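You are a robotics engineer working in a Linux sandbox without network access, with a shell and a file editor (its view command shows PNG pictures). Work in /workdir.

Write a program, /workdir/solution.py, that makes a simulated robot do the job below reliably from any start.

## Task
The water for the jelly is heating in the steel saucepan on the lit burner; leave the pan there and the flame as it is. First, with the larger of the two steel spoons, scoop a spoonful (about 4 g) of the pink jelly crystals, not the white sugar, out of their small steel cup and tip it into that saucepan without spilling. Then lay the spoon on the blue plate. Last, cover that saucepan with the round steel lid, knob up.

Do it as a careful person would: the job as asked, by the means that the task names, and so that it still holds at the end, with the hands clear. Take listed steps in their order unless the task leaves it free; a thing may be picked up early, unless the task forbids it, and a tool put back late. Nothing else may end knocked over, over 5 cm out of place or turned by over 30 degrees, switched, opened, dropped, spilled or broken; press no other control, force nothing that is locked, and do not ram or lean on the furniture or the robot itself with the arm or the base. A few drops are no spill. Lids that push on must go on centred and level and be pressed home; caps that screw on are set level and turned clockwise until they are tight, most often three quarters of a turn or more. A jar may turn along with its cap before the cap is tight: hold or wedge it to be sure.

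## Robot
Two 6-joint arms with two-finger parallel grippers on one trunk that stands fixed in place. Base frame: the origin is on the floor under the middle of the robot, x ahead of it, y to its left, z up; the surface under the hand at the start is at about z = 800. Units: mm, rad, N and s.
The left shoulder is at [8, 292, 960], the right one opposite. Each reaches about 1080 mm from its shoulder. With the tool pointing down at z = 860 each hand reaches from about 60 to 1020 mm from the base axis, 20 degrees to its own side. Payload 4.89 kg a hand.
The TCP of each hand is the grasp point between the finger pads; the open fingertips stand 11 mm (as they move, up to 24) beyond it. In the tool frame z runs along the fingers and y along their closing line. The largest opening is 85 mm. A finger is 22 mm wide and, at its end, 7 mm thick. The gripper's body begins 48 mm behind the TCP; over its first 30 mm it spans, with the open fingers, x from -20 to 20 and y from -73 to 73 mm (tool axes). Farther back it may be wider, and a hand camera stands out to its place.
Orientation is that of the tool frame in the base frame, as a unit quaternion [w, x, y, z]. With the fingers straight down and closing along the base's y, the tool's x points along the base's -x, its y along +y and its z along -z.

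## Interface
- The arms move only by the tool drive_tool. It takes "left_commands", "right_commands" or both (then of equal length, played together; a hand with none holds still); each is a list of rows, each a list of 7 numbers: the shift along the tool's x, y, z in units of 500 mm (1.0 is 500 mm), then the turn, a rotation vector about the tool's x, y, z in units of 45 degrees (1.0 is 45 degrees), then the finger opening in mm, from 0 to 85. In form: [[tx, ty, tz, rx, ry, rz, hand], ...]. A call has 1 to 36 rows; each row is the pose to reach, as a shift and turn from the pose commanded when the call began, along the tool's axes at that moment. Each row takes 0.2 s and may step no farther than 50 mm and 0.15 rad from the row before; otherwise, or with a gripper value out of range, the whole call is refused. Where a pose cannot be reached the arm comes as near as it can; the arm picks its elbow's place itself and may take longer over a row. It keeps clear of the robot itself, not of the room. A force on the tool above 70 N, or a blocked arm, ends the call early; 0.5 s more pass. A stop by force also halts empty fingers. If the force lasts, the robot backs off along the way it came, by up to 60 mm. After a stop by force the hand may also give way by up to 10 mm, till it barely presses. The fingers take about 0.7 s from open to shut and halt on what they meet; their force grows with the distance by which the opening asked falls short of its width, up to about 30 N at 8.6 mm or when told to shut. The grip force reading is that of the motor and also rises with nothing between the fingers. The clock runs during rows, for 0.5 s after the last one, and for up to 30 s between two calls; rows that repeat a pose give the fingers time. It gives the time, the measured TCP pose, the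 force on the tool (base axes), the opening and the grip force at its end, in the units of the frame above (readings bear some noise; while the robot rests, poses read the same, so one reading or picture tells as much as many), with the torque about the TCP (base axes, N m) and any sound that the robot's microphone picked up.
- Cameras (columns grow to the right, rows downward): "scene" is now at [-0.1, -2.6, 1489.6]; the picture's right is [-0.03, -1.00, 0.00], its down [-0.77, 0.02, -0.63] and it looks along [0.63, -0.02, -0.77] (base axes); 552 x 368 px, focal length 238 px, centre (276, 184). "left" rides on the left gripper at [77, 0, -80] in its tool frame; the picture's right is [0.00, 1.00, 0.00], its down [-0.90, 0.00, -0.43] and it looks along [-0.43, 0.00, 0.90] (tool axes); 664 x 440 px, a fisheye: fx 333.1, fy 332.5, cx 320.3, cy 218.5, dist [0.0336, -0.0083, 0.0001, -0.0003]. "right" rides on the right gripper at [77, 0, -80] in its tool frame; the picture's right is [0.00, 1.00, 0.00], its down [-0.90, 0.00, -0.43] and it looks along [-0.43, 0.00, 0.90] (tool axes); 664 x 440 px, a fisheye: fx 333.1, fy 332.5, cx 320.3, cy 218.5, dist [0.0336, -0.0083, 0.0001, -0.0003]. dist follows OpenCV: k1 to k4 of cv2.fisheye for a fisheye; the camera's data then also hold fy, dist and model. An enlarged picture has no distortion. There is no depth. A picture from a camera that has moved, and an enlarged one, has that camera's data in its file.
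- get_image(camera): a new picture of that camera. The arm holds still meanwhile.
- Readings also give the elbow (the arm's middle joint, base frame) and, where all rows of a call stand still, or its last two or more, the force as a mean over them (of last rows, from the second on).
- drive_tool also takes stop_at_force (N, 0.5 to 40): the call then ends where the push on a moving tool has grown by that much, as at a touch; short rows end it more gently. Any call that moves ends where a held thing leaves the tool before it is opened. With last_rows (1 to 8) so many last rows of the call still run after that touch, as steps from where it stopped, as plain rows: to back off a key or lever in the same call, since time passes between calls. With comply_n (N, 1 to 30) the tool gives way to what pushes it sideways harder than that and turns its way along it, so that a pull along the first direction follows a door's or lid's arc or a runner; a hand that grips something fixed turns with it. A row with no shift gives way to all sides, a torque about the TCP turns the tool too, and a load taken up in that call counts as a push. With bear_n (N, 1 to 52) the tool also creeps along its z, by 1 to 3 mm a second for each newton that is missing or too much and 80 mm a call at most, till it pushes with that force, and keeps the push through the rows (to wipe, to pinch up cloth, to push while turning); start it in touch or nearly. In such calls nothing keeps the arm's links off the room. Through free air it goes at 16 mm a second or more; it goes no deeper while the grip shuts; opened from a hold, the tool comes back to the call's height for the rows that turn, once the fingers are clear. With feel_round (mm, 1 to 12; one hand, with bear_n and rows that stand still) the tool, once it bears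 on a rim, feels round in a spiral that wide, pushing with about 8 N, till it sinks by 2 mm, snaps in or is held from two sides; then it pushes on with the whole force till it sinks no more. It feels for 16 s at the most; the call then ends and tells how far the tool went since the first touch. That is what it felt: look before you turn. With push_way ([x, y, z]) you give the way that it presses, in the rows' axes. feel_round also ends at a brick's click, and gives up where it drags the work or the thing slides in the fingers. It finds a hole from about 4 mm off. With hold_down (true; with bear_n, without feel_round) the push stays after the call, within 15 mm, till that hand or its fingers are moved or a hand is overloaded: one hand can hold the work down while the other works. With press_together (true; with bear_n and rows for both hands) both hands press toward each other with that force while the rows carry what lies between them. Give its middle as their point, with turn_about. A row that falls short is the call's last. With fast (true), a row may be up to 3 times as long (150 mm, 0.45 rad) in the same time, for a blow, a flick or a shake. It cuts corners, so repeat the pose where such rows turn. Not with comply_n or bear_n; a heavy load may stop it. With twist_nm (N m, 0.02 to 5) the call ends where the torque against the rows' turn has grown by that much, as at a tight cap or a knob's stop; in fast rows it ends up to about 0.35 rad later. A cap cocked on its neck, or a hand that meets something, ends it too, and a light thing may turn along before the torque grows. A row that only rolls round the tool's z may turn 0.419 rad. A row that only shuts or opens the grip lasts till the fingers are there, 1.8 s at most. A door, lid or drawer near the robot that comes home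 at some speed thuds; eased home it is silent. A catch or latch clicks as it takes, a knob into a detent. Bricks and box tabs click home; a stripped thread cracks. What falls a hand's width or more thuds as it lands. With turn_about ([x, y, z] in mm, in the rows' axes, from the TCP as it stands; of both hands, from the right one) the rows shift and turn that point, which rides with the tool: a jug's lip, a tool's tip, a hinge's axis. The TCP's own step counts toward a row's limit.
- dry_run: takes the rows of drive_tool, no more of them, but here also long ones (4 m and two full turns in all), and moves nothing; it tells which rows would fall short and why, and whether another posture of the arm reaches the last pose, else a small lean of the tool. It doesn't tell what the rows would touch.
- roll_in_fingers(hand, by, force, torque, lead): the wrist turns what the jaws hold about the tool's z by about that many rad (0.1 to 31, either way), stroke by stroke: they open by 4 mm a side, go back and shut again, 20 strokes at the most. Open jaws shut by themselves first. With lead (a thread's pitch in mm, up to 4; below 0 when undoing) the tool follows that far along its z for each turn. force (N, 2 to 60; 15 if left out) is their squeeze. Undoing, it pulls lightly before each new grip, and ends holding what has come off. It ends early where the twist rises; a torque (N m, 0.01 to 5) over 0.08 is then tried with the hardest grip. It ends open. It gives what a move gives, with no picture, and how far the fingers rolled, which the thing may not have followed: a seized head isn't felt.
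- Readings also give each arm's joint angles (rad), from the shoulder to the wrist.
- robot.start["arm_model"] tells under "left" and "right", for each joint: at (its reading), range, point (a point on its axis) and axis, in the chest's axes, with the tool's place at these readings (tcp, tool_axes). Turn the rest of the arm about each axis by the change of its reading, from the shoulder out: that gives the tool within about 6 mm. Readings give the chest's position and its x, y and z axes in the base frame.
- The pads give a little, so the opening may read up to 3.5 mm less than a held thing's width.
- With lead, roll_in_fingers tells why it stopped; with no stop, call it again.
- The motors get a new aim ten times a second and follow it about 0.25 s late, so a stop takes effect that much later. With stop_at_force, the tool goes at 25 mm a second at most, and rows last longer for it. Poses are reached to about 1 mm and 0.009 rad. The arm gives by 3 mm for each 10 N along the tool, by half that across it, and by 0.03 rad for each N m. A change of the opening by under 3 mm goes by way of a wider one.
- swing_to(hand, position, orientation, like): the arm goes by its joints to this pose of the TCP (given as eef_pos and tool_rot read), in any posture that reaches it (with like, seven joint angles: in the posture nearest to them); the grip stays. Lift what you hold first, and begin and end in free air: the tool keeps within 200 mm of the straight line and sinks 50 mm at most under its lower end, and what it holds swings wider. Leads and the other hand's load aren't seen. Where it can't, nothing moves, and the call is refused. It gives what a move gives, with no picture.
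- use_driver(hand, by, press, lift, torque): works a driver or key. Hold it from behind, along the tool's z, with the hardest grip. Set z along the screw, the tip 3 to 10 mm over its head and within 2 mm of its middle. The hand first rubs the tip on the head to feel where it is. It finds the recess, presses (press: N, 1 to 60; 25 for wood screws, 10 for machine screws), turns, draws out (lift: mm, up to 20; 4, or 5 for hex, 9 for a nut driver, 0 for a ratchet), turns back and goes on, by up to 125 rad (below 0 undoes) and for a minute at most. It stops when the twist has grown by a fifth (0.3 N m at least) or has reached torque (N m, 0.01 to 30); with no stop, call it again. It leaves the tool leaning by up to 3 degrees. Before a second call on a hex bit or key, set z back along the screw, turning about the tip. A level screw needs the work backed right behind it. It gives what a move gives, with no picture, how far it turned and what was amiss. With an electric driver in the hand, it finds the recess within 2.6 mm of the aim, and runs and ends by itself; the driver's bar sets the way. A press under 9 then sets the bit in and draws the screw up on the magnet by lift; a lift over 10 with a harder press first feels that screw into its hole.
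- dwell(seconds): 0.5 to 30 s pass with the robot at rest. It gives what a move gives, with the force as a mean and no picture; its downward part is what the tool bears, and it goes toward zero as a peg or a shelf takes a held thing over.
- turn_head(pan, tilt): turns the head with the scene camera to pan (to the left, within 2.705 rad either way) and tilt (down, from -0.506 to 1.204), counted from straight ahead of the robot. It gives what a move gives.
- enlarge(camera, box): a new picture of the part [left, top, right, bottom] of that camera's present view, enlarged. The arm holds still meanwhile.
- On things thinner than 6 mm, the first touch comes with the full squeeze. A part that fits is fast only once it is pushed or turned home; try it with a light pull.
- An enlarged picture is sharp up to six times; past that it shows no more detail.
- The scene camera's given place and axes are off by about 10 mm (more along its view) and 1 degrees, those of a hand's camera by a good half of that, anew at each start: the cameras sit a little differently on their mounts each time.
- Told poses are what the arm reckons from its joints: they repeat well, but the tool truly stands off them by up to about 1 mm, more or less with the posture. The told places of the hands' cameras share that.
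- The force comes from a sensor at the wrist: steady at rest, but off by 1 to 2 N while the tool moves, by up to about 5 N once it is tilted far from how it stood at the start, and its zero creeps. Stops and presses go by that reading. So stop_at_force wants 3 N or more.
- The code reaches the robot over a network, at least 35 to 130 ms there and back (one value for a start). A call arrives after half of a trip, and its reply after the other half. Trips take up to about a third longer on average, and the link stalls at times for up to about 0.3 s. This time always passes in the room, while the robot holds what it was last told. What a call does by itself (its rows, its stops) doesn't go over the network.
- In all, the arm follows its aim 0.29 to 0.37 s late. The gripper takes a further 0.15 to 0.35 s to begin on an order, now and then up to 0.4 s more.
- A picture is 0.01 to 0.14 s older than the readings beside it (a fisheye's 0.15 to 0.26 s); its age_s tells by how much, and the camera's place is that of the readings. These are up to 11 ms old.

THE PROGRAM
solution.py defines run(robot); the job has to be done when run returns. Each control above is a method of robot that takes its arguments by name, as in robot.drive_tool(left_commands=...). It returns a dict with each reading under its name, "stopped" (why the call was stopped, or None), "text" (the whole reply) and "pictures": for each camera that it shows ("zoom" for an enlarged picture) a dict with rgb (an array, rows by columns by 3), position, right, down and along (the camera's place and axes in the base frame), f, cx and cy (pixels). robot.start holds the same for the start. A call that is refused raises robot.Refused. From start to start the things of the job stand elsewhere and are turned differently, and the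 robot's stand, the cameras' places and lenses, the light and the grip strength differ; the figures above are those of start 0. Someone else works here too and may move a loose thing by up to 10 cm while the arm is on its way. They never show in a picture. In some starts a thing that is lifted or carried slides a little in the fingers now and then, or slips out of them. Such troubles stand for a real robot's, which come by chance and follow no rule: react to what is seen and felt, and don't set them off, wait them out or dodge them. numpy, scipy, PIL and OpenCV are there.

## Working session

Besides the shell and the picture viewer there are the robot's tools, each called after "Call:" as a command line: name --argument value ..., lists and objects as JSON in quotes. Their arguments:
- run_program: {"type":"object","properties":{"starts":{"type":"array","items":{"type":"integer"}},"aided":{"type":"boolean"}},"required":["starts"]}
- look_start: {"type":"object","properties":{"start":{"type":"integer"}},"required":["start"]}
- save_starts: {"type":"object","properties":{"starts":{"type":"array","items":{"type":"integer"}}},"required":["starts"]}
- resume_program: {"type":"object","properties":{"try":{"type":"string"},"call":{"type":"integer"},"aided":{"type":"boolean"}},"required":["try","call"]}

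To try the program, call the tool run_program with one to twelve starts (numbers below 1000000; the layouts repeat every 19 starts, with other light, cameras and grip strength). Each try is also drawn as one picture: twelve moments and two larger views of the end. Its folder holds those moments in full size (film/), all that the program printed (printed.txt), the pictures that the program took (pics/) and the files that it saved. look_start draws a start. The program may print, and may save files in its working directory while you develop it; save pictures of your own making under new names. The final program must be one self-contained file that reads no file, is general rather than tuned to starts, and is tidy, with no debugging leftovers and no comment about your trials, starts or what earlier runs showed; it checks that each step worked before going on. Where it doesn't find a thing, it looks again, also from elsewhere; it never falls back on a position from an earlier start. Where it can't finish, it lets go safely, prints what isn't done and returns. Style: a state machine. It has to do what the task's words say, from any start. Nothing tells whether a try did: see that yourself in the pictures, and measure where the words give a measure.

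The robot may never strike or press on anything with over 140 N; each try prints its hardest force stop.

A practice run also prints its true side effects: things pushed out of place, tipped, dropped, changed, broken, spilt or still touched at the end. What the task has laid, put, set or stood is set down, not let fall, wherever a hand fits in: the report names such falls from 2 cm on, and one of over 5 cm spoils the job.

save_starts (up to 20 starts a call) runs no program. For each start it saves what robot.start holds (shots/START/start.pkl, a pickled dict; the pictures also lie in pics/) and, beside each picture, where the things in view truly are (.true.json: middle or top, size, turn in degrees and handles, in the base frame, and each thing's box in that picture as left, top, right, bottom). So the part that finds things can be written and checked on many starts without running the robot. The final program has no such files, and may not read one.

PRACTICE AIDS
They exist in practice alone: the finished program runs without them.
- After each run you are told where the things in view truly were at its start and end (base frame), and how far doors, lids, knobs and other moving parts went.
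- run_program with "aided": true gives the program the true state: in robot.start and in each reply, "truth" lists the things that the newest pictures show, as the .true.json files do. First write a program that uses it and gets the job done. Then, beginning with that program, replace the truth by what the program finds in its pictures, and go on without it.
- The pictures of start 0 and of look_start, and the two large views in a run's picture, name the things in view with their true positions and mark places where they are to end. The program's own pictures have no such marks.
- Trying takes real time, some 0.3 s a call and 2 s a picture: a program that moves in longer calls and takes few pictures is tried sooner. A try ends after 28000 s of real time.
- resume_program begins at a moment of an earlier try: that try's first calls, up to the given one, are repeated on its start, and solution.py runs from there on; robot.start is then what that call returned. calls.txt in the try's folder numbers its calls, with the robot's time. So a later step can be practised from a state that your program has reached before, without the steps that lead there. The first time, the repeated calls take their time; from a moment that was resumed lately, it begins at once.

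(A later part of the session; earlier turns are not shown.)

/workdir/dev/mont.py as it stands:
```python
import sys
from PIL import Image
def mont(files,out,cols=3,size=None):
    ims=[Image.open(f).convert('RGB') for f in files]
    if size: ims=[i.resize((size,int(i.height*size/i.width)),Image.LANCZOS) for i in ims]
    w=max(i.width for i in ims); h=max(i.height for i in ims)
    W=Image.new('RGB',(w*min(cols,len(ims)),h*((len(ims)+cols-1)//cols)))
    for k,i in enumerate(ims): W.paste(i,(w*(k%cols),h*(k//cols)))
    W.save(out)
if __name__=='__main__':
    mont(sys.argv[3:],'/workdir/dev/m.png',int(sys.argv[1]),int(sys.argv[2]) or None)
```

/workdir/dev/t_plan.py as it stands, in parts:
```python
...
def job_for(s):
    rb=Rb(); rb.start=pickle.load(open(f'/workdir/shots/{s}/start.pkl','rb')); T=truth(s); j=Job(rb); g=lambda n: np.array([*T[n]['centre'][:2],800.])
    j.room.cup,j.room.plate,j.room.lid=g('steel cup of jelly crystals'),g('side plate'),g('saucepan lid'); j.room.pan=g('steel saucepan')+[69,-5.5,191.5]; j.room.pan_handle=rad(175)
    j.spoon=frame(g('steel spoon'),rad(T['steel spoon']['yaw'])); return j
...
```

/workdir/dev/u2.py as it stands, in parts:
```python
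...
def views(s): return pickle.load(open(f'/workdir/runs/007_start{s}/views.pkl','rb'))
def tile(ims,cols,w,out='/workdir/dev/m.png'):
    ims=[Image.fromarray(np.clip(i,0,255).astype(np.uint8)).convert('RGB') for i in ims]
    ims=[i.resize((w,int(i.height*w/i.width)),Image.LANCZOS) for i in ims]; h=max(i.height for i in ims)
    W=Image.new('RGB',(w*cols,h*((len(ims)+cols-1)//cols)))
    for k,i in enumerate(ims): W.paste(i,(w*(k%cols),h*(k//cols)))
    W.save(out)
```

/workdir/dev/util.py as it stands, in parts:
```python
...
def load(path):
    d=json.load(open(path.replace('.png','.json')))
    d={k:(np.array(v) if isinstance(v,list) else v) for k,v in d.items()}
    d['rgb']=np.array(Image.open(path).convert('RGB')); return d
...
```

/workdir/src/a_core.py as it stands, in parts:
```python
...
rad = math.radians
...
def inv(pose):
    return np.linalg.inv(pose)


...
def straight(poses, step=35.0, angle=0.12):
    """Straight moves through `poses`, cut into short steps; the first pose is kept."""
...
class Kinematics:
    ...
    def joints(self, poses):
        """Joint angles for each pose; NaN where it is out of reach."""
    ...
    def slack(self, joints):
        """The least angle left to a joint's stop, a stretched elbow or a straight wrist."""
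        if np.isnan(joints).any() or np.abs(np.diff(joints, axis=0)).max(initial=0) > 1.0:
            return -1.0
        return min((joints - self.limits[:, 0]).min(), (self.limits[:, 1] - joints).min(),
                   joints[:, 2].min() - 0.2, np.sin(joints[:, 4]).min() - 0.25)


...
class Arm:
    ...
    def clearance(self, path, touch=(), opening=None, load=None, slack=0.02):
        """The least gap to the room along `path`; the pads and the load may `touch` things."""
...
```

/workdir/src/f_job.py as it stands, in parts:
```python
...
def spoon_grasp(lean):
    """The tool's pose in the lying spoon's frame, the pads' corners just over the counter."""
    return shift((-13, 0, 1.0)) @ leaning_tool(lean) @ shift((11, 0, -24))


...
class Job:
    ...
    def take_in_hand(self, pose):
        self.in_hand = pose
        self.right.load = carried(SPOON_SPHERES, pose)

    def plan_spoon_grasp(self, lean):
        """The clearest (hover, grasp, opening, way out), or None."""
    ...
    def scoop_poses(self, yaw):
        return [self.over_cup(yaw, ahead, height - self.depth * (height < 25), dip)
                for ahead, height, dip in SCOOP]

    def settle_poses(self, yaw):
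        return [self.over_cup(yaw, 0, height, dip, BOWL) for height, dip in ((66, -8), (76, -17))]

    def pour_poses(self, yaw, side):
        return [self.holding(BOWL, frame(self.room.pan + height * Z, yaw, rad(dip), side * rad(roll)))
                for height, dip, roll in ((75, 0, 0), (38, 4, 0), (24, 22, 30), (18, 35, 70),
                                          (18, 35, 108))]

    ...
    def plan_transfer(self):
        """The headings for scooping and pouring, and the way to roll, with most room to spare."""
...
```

```bash
cd /workdir && cat src/f_job.py; cat dev/build.sh dev/u2.py dev/t_plan.py
```

```text
# ---------------------------------------------------------------- the job

# The spoon as spheres (x, y, z, radius) in its own frame.
SPOON_SPHERES = np.array([(-88, 0, 2, 7), (-68, 0, 2, 7), (-45, 0, 5, 7), (12, 0, 14, 5),
                          (28, 0, 15, 5), (46, 0, 8, 11), (62, 9, 7, 11), (62, -9, 7, 11),
                          (76, 5, 7, 11), (76, -5, 7, 11), (88, 0, 9, 8)], float)
PINCH = np.array([-9.0, 0, 10.5])

# The scoop: the tip's place ahead of the cup's middle, its height, and the spoon's dip.
SCOOP = ((-3, 52, 55), (-3, 29, 55), (2, 16, 52), (12, 10, 43), (23, 11, 32), (27, 20, 24),
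         (28, 30, 16), (29, 40, 9), (29, 52, 0))


def spoon_grasp(lean):
    """The tool's pose in the lying spoon's frame, the pads' corners just over the counter."""
    return shift((-13, 0, 1.0)) @ leaning_tool(lean) @ shift((11, 0, -24))


def carried(spheres, pose):
    return np.c_[moved(pose, spheres[:, :3]), spheres[:, 3]]


class Job:
    """The state machine: each state is a method that returns the next one."""

    def __init__(self, robot):
        self.robot, self.room = robot, Room()
        self.right, self.left = (Arm(robot, side, self.room) for side in ("right", "left"))
        self.cameras = {arm: Camera(robot, arm) for arm in (self.right, self.left)}
        self.spoon = None
        self.in_hand = None
        self.depth = 0.0

    # ---- looking

    def park(self, arm):
        side = 1 if arm is self.left else -1
        arm.travel(*(frame((x, side * 500, 1250)) @ turn(math.pi * Y) for x in (380, 450)))

    def look(self, arm, target, radius, distance, yaws=(0, 30, -30, 60, -60), slant=6, above=12):
        """A close-up of `target` from the first of these sides that the arm can get to."""
        camera = self.cameras[arm]
        arm.travel(*(camera.aimed(target, distance + farther, rad(yaw), rad(slant + more), rad(above))
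                     for more, farther in ((0, 0), (15, 0), (-15, 0), (15, 80), (30, 80))
                     for yaw in yaws))
        return camera.close_up(target, radius)

    def overview(self, arm, x, y):
        arm.travel(frame((x, y, 1260)) @ turn(math.pi * Y))
        return Overview(self.cameras[arm].take(), (230, y - 560), (840, y + 560))

    def survey(self):
        views = [self.overview(self.right, 480, -160), self.overview(self.left, 480, 330)]
        found = {name: max((getattr(view, name)() for view in views), key=lambda f: f[0])
                 for name in ("cup", "plate", "lid", "spoon")}
        print({n: round(f[0], 2) for n, f in found.items()})
        self.room.cup, self.room.plate, self.room.lid, self.spoon = (f[1] for f in found.values())
        self.park(self.left)

    def calibrate(self, arm, centre, radius, specs):
        camera, sights = self.cameras[arm], []
        for distance, yaws, slant, above in specs:
            picture = self.look(arm, centre, radius + 32, distance, yaws, slant, above)
            rays, share = trace_rim(picture, picture.lightness(), centre, radius, 26, 5)
            sights.append((picture, rays))
        centre, correction, misfit = fit_rim(sights, centre, radius, None, calibrate=True)
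        print("calibrated", centre.round(1), correction[:3, 3].round(1), round(misfit, 2))
        camera.correction = correction
        return centre

    def find_pan(self, arm):
        camera = self.cameras[arm]
        arm.travel(camera.aimed(np.array([860, 0, 950.0]), 500, rad(15), rad(40), rad(10)))
        score, self.room.pan = Overview(camera.take(), (600, -450), (1150, 450)).pan()
        print("pan", score, self.room.pan)

    def measure_pan(self, arm):
        side = 1 if arm is self.right else -1
        pan = self.room.pan
        picture = self.look(arm, pan, 115, 330, (side * 22, side * 10, side * 35), 32)
        rays, share = trace_rim(picture, picture.lightness(), pan, PAN_RADIUS, 26, 3, line=True)
        self.room.pan, _, misfit = fit_rim([(picture, rays)], pan, PAN_RADIUS,
                                           self.cameras[arm].correction)
        print("pan", self.room.pan.round(1), share, round(misfit, 2))

    # ---- the spoon

    def holding(self, point, pose):
        """The tool pose that puts that point of the held spoon at `pose`."""
        return pose @ shift(-point) @ inv(self.in_hand)

    def take_in_hand(self, pose):
        self.in_hand = pose
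        self.right.load = carried(SPOON_SPHERES, pose)

    def plan_spoon_grasp(self, lean):
        """The clearest (hover, grasp, opening, way out), or None."""
        arm, grasp, plans = self.right, spoon_grasp(lean), []
        load = carried(SPOON_SPHERES, inv(grasp))
        for skew in (0, 4, -4, 8, -8):
            spoon = self.spoon @ shift(PINCH) @ turn(rad(skew) * Z) @ shift(-PINCH)
            down = spoon @ grasp
            for back in (0, 25, 50):
                hover = spoon @ shift((-back, 0, 45)) @ grasp
                out = [down, spoon @ shift((0, 0, 5)) @ grasp, spoon @ shift((-back, 0, 8)) @ grasp,
                       hover]
                leaving = arm.clearance(straight(out, 12), ("counter",), 8, load)
                for opening in (34, 22):
                    coming = arm.clearance(straight([hover, down], 12), ("counter",), opening)
                    merit = min(coming, leaving, 12) - 0.5 * abs(skew) - 0.02 * back + 0.05 * opening
                    if min(coming, leaving) > 0:
                        plans.append((merit, hover, down, opening, out))
        return max(plans, key=lambda plan: plan[0])[1:] if plans else None

    def grasp_spoon(self):
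        arm, camera = self.right, self.cameras[self.right]
        picture = self.look(arm, self.spoon[:3, 3] + 10 * Z, 135, 300)
        self.spoon, share = fit_lying_spoon(picture, self.spoon, 20)
        print("spoon", self.spoon[:3, 3].round(1), np.degrees(rotvec(self.spoon)).round(1), share)
        hover, down, opening, out = self.plan_spoon_grasp(rad(40))
        arm.travel(hover, opening=opening)
        picture = camera.close_up(moved(self.spoon, (35, 0, 10)), 85)
        self.spoon, share = fit_lying_spoon(picture, self.spoon, 6, first=-25)
        print("spoon", self.spoon[:3, 3].round(1), np.degrees(rotvec(self.spoon)).round(1), share)
        hover, down, opening, out = self.plan_spoon_grasp(rad(40))
        arm.move(hover)
        touched = arm.feel(down, 6)
        arm.grip(0)
        print("gripped", touched, arm.width, arm.force)
        self.take_in_hand(inv(spoon_grasp(rad(40))))
        arm.move(*out[1:], step=15)
        self.see_spoon_in_hand()

    def see_spoon_in_hand(self):
        arm = self.right
        before = arm.pose @ self.in_hand
        picture = self.cameras[arm].close_up(moved(before, (55, 0, 12)), 62)

        def pose_of(p):
            return (before @ frame(PINCH + (p[0], 0, p[3]), p[2] / 75, p[1] / 75, p[4] / 20)
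                    @ shift(-PINCH))

        best, share = fit_outline(picture, pose_of, np.array([10.0, 12, 3, 0, 0]), 5,
                                  np.array([6.0, 6, 2, 1.5, 0.5]))
        print("in hand", best.round(1), round(share, 2), arm.width)
        self.take_in_hand(inv(arm.pose) @ pose_of(best))
        return picture

    def over_cup(self, yaw, ahead, height, dip, point=TIP, roll=0):
        place = self.room.cup + ahead * heading(yaw) + height * Z
        return self.holding(point, frame(place, yaw, rad(dip), rad(roll)))

    def scoop_poses(self, yaw):
        return [self.over_cup(yaw, ahead, height - self.depth * (height < 25), dip)
                for ahead, height, dip in SCOOP]

    def settle_poses(self, yaw):
        return [self.over_cup(yaw, 0, height, dip, BOWL) for height, dip in ((66, -8), (76, -17))]

    def pour_poses(self, yaw, side):
        return [self.holding(BOWL, frame(self.room.pan + height * Z, yaw, rad(dip), side * rad(roll)))
                for height, dip, roll in ((75, 0, 0), (38, 4, 0), (24, 22, 30), (18, 35, 70),
                                          (18, 35, 108))]

    def carry_path(self, start, goal):
        """A clear path for the level, loaded spoon; None if there is none."""
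        arm = self.right
        for back in (0, 60, 120):
            aside = shift(-back * X) @ start
            top = shift((goal[2, 3] - start[2, 3]) * Z) @ aside
            path = straight([start, shift(15 * Z) @ aside, top, goal], 22, 0.06)
            if arm.clearance(path, ("cup",)) > 10:
                return path
        return None

    def plan_transfer(self):
        """The headings for scooping and pouring, and the way to roll, with most room to spare."""
        arm = self.right

        def merit(poses, touch):
            path = straight(poses, 25, 0.2)
            room = arm.clearance(path, touch, slack=0.06)
            return room > 6 and min(room, 25) / 25 + min(arm.model.slack(arm.model.joints(path)), 0.3) / 0.3

        yaws = np.radians(np.arange(-180, 180, 10))
        scoops = [(merit([self.over_cup(yaw, 0, 85, 28, BOWL), *self.scoop_poses(yaw),
                          *self.settle_poses(yaw)], ("cup", "counter")), yaw) for yaw in yaws]
        pours = [(merit(self.pour_poses(yaw, side), ("pan",)), yaw, side)
                 for yaw in yaws for side in (1, -1)]
        pairs = sorted(((a + b - 0.2 * abs(wrap(scoop - pour)), scoop, pour, side)
                        for a, scoop in scoops if a for b, pour, side in pours if b), reverse=True)
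        for _, scoop, pour, side in pairs[:80]:
            if self.carry_path(self.over_cup(scoop, 0, 76, 0, BOWL),
                               self.pour_poses(pour, side)[0]) is not None:
                return scoop, pour, side
        raise Trouble("no way from the cup to the pan")

    def measure_cup(self, picture):
        centre = self.room.cup + CUP_HEIGHT * Z
        rays, share = trace_rim(picture, picture.lightness(), centre, CUP_RADIUS, 12, 1.5)
        centre, _, misfit = fit_rim([(picture, rays)], centre, CUP_RADIUS,
                                    self.cameras[self.right].correction)
        print("cup", (centre - self.room.cup).round(1), round(share, 2), round(misfit, 2))
        self.room.cup = centre - CUP_HEIGHT * Z
#!/bin/bash
cd /workdir; cat src/*.py "$@" > solution.py; python3 -m py_compile solution.py && wc -l solution.py
import pickle, sys, glob, numpy as np, cv2, types, time
from PIL import Image
np.set_printoptions(precision=2,suppress=True,linewidth=160)
S=types.ModuleType('S'); exec(''.join(open(f).read() for f in sorted(glob.glob('/workdir/src/*.py'))),S.__dict__)
globals().update({k:v for k,v in S.__dict__.items() if not k.startswith('__')})
STARTS=[0,1,2,3,6,8,9,11,14,17]
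def views(s): return pickle.load(open(f'/workdir/runs/007_start{s}/views.pkl','rb'))
def tile(ims,cols,w,out='/workdir/dev/m.png'):
    ims=[Image.fromarray(np.clip(i,0,255).astype(np.uint8)).convert('RGB') for i in ims]
    ims=[i.resize((w,int(i.height*w/i.width)),Image.LANCZOS) for i in ims]; h=max(i.height for i in ims)
    W=Image.new('RGB',(w*cols,h*((len(ims)+cols-1)//cols)))
    for k,i in enumerate(ims): W.paste(i,(w*(k%cols),h*(k//cols)))
    W.save(out)
from u2 import *
import json
class Rb: pass
def truth(s):
    T={}
    for c in ['scene','left','right']:
        for t in json.load(open(f'/workdir/shots/{s}/pics/000_{c}.true.json'))['things']: T.setdefault(t['name'],t)
    return T
def job_for(s):
    rb=Rb(); rb.start=pickle.load(open(f'/workdir/shots/{s}/start.pkl','rb')); T=truth(s); j=Job(rb); g=lambda n: np.array([*T[n]['centre'][:2],800.])
    j.room.cup,j.room.plate,j.room.lid=g('steel cup of jelly crystals'),g('side plate'),g('saucepan lid'); j.room.pan=g('steel saucepan')+[69,-5.5,191.5]; j.room.pan_handle=rad(175)
    j.spoon=frame(g('steel spoon'),rad(T['steel spoon']['yaw'])); return j
if __name__=='__main__':
  for s in range(19):
    j=job_for(s); t0=time.time(); p=j.plan_spoon_grasp(rad(40)); a=j.right
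    line=f'{s} '+('NO GRASP' if p is None else f"skew {np.degrees(rotvec(inv(j.spoon)@p[1]@inv(spoon_grasp(rad(40)))))[2]:.0f} back {np.linalg.norm((p[0]-p[1])[:2,3]):.0f} open {p[2]} clr {a.clearance(p[1],('counter',),p[2]):.0f}")
    j.take_in_hand(inv(spoon_grasp(rad(40)))); a.opening=8
    try:
        sc,po,side=j.plan_transfer(); P=straight(j.pour_poses(po,side)); Q=straight(j.scoop_poses(sc)+j.settle_poses(sc))
        line+=f" | scoop {np.degrees(sc):.0f} clr {a.clearance(Q,('cup','counter')):.0f} sl {a.model.slack(a.model.joints(Q)):.2f} pour {np.degrees(po):.0f} {side} clr {a.clearance(P,('pan',)):.0f} sl {a.model.slack(a.model.joints(P)):.2f}"
    except Trouble as e: line+=str(e)
    print(line,round(time.time()-t0,1))
```

```bash
cd /workdir && ls runs/00[2-6]_start0 runs/00[2-6]_start0/pics | head -120; cat dev/x_collect.py; cat shots/0/pics/000_scene.true.json | python3 -c "
import json,sys
for t in json.load(sys.stdin)['things']: print(t)"
```

```text
runs/002_start0:
calls.txt
film
film.png
pics
printed.txt
solution.py

runs/002_start0/pics:
000_left.json
000_left.png
000_right.json
000_right.png
000_scene.json
000_scene.png
003_right.json
003_right.png
004_zoom.json
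004_zoom.png
007_right.json
007_right.png
008_zoom.json
008_zoom.png
010_right.json
010_right.png
011_zoom.json
011_zoom.png
014_right.json
014_right.png
015_zoom.json
015_zoom.png
019_left.json
019_left.png
020_zoom.json
020_zoom.png
022_left.json
022_left.png
023_zoom.json
023_zoom.png

runs/003_start0:
calls.txt
film
film.png
pics
printed.txt
solution.py

runs/003_start0/pics:
000_left.json
000_left.png
000_right.json
000_right.png
000_scene.json
000_scene.png
003_zoom.json
003_zoom.png
006_zoom.json
006_zoom.png
008_zoom.json
008_zoom.png
011_zoom.json
011_zoom.png
016_right.json
016_right.png
020_right.json
020_right.png
022_right.json
022_right.png

runs/004_start0:
calls.txt
film
film.png
pics
printed.txt
solution.py

runs/004_start0/pics:
000_left.json
000_left.png
000_right.json
000_right.png
000_scene.json
000_scene.png
003_zoom.json
003_zoom.png
006_zoom.json
006_zoom.png
008_zoom.json
008_zoom.png
011_zoom.json
011_zoom.png
016_right.json
016_right.png
020_right.json
020_right.png
022_right.json
022_right.png
024_zoom.json
024_zoom.png
025_zoom.json
025_zoom.png
026_zoom.json
026_zoom.png
027_zoom.json
027_zoom.png
028_zoom.json
028_zoom.png

runs/005_start0:
calls.txt
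film
film.png
pics
printed.txt
solution.py

runs/005_start0/pics:
026_zoom.json

def run(robot):
    import pickle
    room = Room(); R = Arm(robot, 'right', room); L = Arm(robot, 'left', room)
    cr, cl = Camera(robot, R), Camera(robot, L)
    T = {t['name']: t for t in robot.start['truth']}
    g = lambda n: np.array([*T[n]['centre'][:2], 800.])
    out = {'truth': T}
    def keep(name, pic, arm): out[name] = dict(pic.data, tool=arm.pose)
    R.travel(frame([480, -160, 1260]) @ turn(math.pi * Y)); L.travel(frame([480, 330, 1260]) @ turn(math.pi * Y))
    keep('survey_r', cr.take(), R); keep('survey_l', cl.take(), L)
    room.cup, room.plate, room.lid, room.spoon = g('steel cup of jelly crystals'), g('side plate'), g('saucepan lid'), g('steel spoon')
    L.travel(frame([400, 480, 1260]) @ turn(math.pi * Y))
    R.travel(cr.aimed(np.array([860, 0, 950.]), 500, rad(15), rad(40), rad(10))); keep('stove', cr.take(), R)
    room.pan = g('steel saucepan') + [69, -6, 202]
    def views(arm, cam, name, target, radius, specs):
        for k, (d, yaw, slant, above) in enumerate(specs):
            try: arm.travel(cam.aimed(target, d, rad(yaw), rad(slant), rad(above)))
            except Trouble as e: print(name, k, e); continue
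            keep(f'{name}{k}', cam.close_up(target, radius), arm)
    views(R, cr, 'panr', room.pan, 110, [(330, 20, 35, 12), (300, 70, 35, 12)])
    views(R, cr, 'cup', room.cup + 42 * Z, 62, [(400, 30, 15, 15), (210, -60, 10, 10), (210, 120, 10, 10), (210, 30, 25, 20)])
    views(R, cr, 'spoon', room.spoon + 10 * Z, 125, [(300, 0, 5, 10)])
    views(R, cr, 'plate', room.plate + 19 * Z, 125, [(330, 0, 5, 12)])
    R.travel(frame([400, -480, 1260]) @ turn(math.pi * Y))
    views(L, cl, 'lid', room.lid + 3 * Z, 100, [(420, 0, 10, 15), (260, -90, 10, 12), (260, 90, 10, 12), (260, 0, 35, 15)])
    views(L, cl, 'panl', room.pan, 110, [(330, -25, 40, 12)])
    pickle.dump(out, open('views.pkl', 'wb'))
{'name': 'steel spoon', 'centre': [485.0, -45.0, 809.0], 'size': [189.0, 39.0, 18.0], 'yaw': 3.0, 'tilt': 0, 'foot_top_z': [800.0, 818.0], 'handles': [[459.0, -46.0, 808.0]], 'box': [278, 182, 289, 228]}
{'name': 'steel cup of jelly crystals', 'centre': [496.0, 60.0, 821.0], 'size': [82.0, 82.0, 43.0], 'yaw': 147.0, 'tilt': 0, 'foot_top_z': [800.0, 843.0], 'box': [242, 187, 267, 210]}
{'name': 'steel saucepan', 'centre': [797.0, 6.0, 970.0], 'size': [286.0, 147.0, 115.0], 'yaw': 175.0, 'tilt': 0, 'foot_top_z': [912.0, 1027.0], 'handles': [[716.0, 7.0, 1006.0]], 'box': [251, 89, 289, 126]}
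{'name': 'side plate', 'centre': [467.0, -272.0, 810.0], 'size': [200.0, 197.0, 20.0], 'yaw': -16.0, 'tilt': 0, 'foot_top_z': [800.0, 820.0], 'box': [322, 182, 381, 230]}
{'name': 'saucepan lid', 'centre': [493.0, 371.0, 816.0], 'size': [156.0, 156.0, 33.0], 'yaw': -9.0, 'tilt': 0, 'foot_top_z': [800.0, 833.0], 'handles': [[493.0, 371.0, 827.0]], 'box': [144, 188, 191, 225]}
```

View /workdir/start0/pics/000_scene.png

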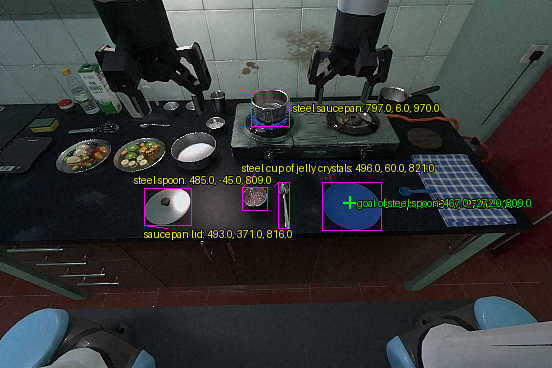

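```bash
cd /workdir/dev && nproc && cat > t_lean.py <<'EOF'
from t_plan import *
from multiprocessing import Pool
def f(s):
    out=[]
    for lean in (40,30,20,10,0):
        j=job_for(s); a=j.right
        g='g' if j.plan_spoon_grasp(rad(lean)) else '-'
        j.take_in_hand(inv(spoon_grasp(rad(lean)))); a.opening=8
        try:
            sc,po,side=j.plan_transfer(); P=straight(j.pour_poses(po,side)); Q=straight(j.scoop_poses(sc)+j.settle_poses(sc))
            out.append(f"{lean}{g} s{np.degrees(sc):.0f} c{a.clearance(Q,('cup','counter')):.0f} p{np.degrees(po):.0f}/{side} c{a.clearance(P,('pan',)):.0f} sl{a.model.slack(a.model.joints(P)):.2f}")
        except Trouble as e: out.append(f'{lean}{g} NONE')
    return f'{s}: '+' | '.join(out)
with Pool(4) as p: print('\n'.join(p.map(f,range(19))))
EOF
OMP_NUM_THREADS=1 python3 t_lean.py
```

```text
2
0: 40g s90 c51 p90/-1 c45 sl0.43 | 30g s90 c55 p90/-1 c22 sl0.27 | 20g NONE | 10g NONE | 0g NONE
1: 40g s50 c13 p80/-1 c38 sl0.40 | 30g s0 c19 p-10/1 c7 sl0.45 | 20g NONE | 10g NONE | 0g NONE
2: 40g s90 c59 p90/-1 c45 sl0.43 | 30g s90 c55 p90/-1 c22 sl0.27 | 20g NONE | 10g NONE | 0g NONE
3: 40g s90 c59 p90/-1 c45 sl0.52 | 30g s90 c55 p90/-1 c21 sl0.61 | 20g NONE | 10g NONE | 0g NONE
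4: 40g s80 c44 p80/-1 c38 sl0.54 | 30g s90 c29 p80/-1 c11 sl0.45 | 20g NONE | 10g NONE | 0g NONE
5: 40g s60 c24 p80/-1 c38 sl0.53 | 30g s60 c18 p90/-1 c22 sl0.27 | 20g NONE | 10g NONE | 0g NONE
6: 40g s80 c57 p80/-1 c38 sl0.40 | 30g s-80 c33 p-10/1 c7 sl0.45 | 20g NONE | 10g NONE | 0g NONE
7: 40g s90 c59 p90/-1 c45 sl0.35 | 30g s80 c55 p80/-1 c11 sl0.45 | 20g NONE | 10g NONE | 0g NONE
8: 40g s90 c53 p90/-1 c45 sl0.35 | 30g s80 c55 p80/-1 c11 sl0.45 | 20g NONE | 10g NONE | 0g NONE
9: 40- s70 c30 p80/-1 c38 sl0.52 | 30g s70 c29 p90/-1 c27 sl0.61 | 20g NONE | 10g NONE | 0g NONE
10: 40g s90 c59 p90/-1 c45 sl0.50 | 30g s90 c55 p90/-1 c27 sl0.61 | 20g NONE | 10g NONE | 0g NONE
11: 40g s100 c53 p100/-1 c31 sl0.36 | 30g s90 c55 p90/-1 c18 sl0.53 | 20g NONE | 10g NONE | 0g NONE
12: 40g s90 c47 p90/-1 c45 sl0.43 | 30g s90 c50 p90/-1 c22 sl0.27 | 20g NONE | 10g NONE | 0g NONE
13: 40- s80 c47 p80/-1 c38 sl0.54 | 30g s80 c55 p80/-1 c11 sl0.45 | 20g NONE | 10g NONE | 0g NONE
14: 40g s90 c59 p90/-1 c45 sl0.43 | 30g s90 c55 p90/-1 c22 sl0.27 | 20g NONE | 10g NONE | 0g NONE
15: 40g s90 c59 p90/-1 c45 sl0.49 | 30g s90 c55 p90/-1 c27 sl0.36 | 20g NONE | 10g NONE | 0g NONE
16: 40g s100 c59 p100/-1 c31 sl0.36 | 30g s90 c55 p90/-1 c18 sl0.53 | 20g NONE | 10g NONE | 0g NONE
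17: 40g s90 c59 p90/-1 c45 sl0.35 | 30g s80 c55 p80/-1 c11 sl0.45 | 20g NONE | 10g NONE | 0g NONE
18: 40g s90 c59 p90/-1 c45 sl0.43 | 30g s90 c52 p90/-1 c22 sl0.27 | 20g NONE | 10g NONE | 0g NONE
```

```bash
cd /workdir && ls runs/006_start0/pics runs/005_start0/pics; cat runs/006_start0/printed.txt | head -30; python3 dev/mont.py 3 440 runs/005_start0/pics/*zoom.png
```

```text
runs/005_start0/pics:
026_zoom.json
026_zoom.png
028_zoom.json
028_zoom.png
030_zoom.json
030_zoom.png
033_zoom.json
033_zoom.png
035_zoom.json
035_zoom.png
037_zoom.json
037_zoom.png
039_zoom.json
039_zoom.png
042_zoom.json
042_zoom.png
044_zoom.json
044_zoom.png

runs/006_start0/pics:
046_zoom.json
046_zoom.png
048_zoom.json
048_zoom.png
051_zoom.json
051_zoom.png
054_zoom.json
054_zoom.png
058_zoom.json
058_zoom.png
060_zoom.json
060_zoom.png
063_zoom.json
063_zoom.png
066_zoom.json
066_zoom.png
068_zoom.json
068_zoom.png
071_zoom.json
071_zoom.png
073_zoom.json
073_zoom.png
076_zoom.json
076_zoom.png
078_zoom.json
078_zoom.png
080_zoom.json
080_zoom.png
```

View /workdir/dev/m.png

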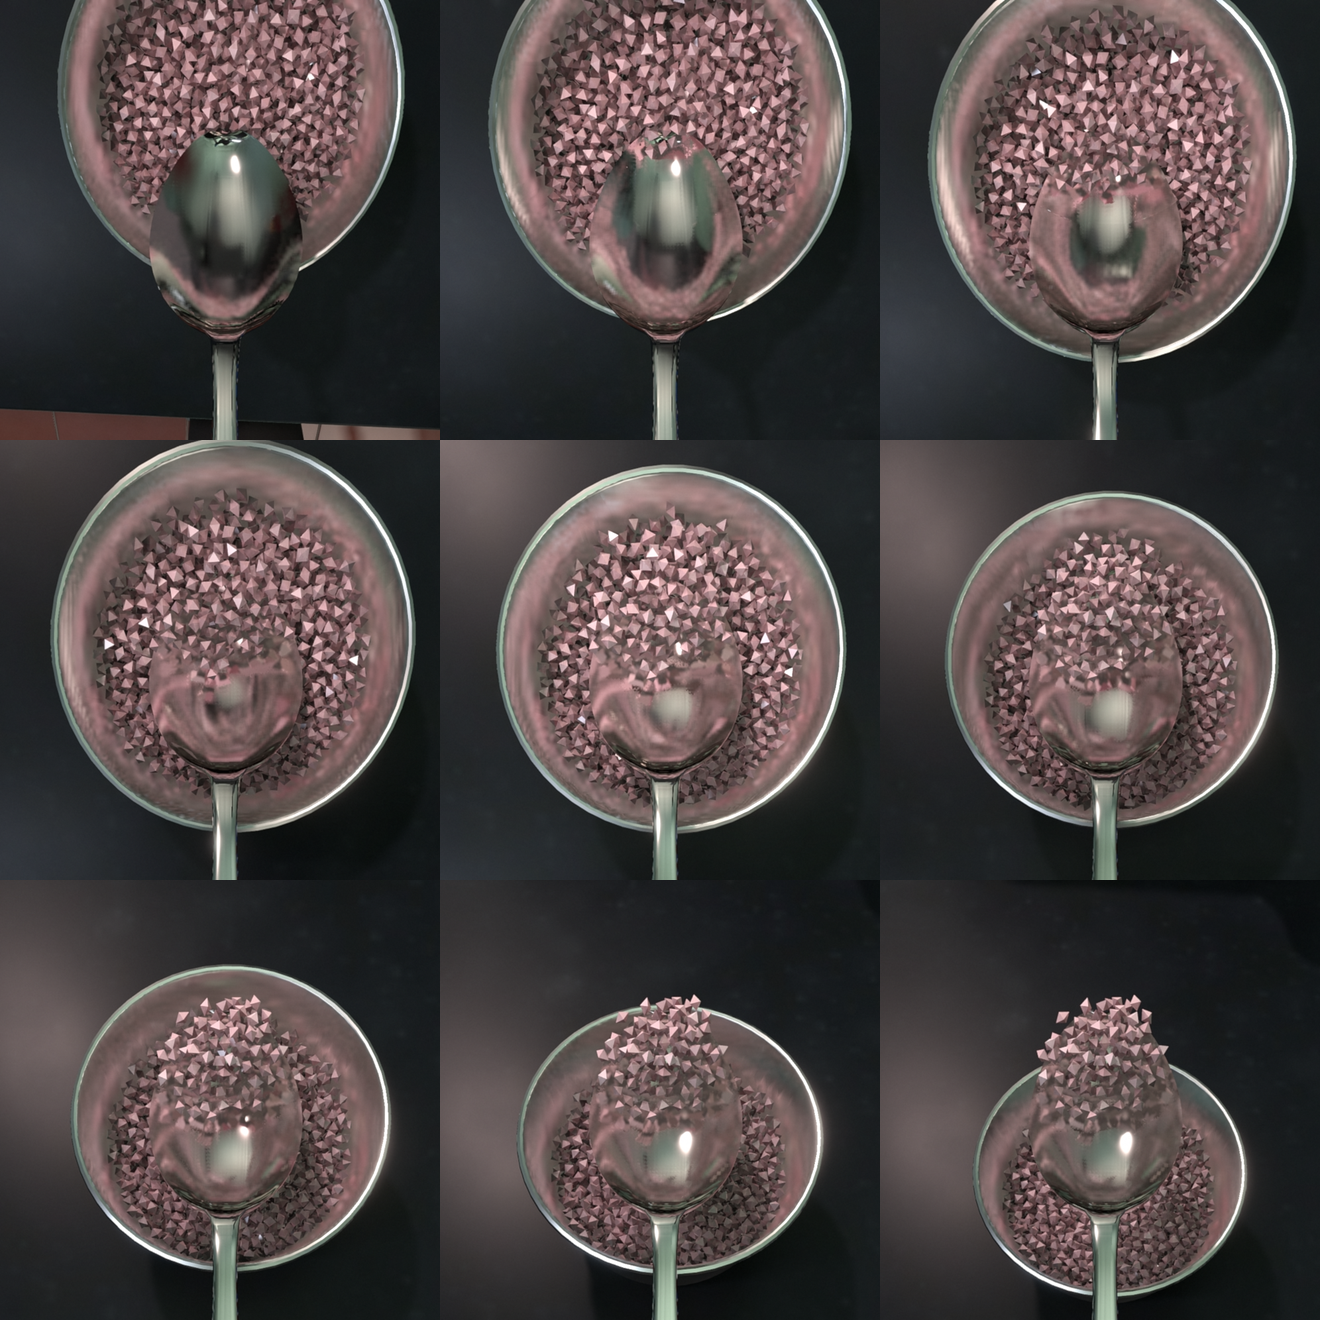

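```bash
cd /workdir/dev && cat > t_lidv.py <<'EOF'
from u2 import *
CORR=pickle.load(open('/workdir/dev/corr.pkl','rb'))
ims=[]
for s in (0,3):
    v=views(s)
    for k in ('lid1','lid3','panl0'):
        if k in v: ims.append(v[k]['rgb'])
tile(ims,3,440)
print(list(CORR.items())[:1])
EOF
python3 t_lidv.py
```

```text
[((0, 'cup'), array([[ 1.  ,  0.01, -0.  , -0.3 ],
       [-0.01,  1.  ,  0.  ,  0.86],
       [ 0.  , -0.  ,  1.  ,  0.16],
       [ 0.  ,  0.  ,  0.  ,  1.  ]]))]
```

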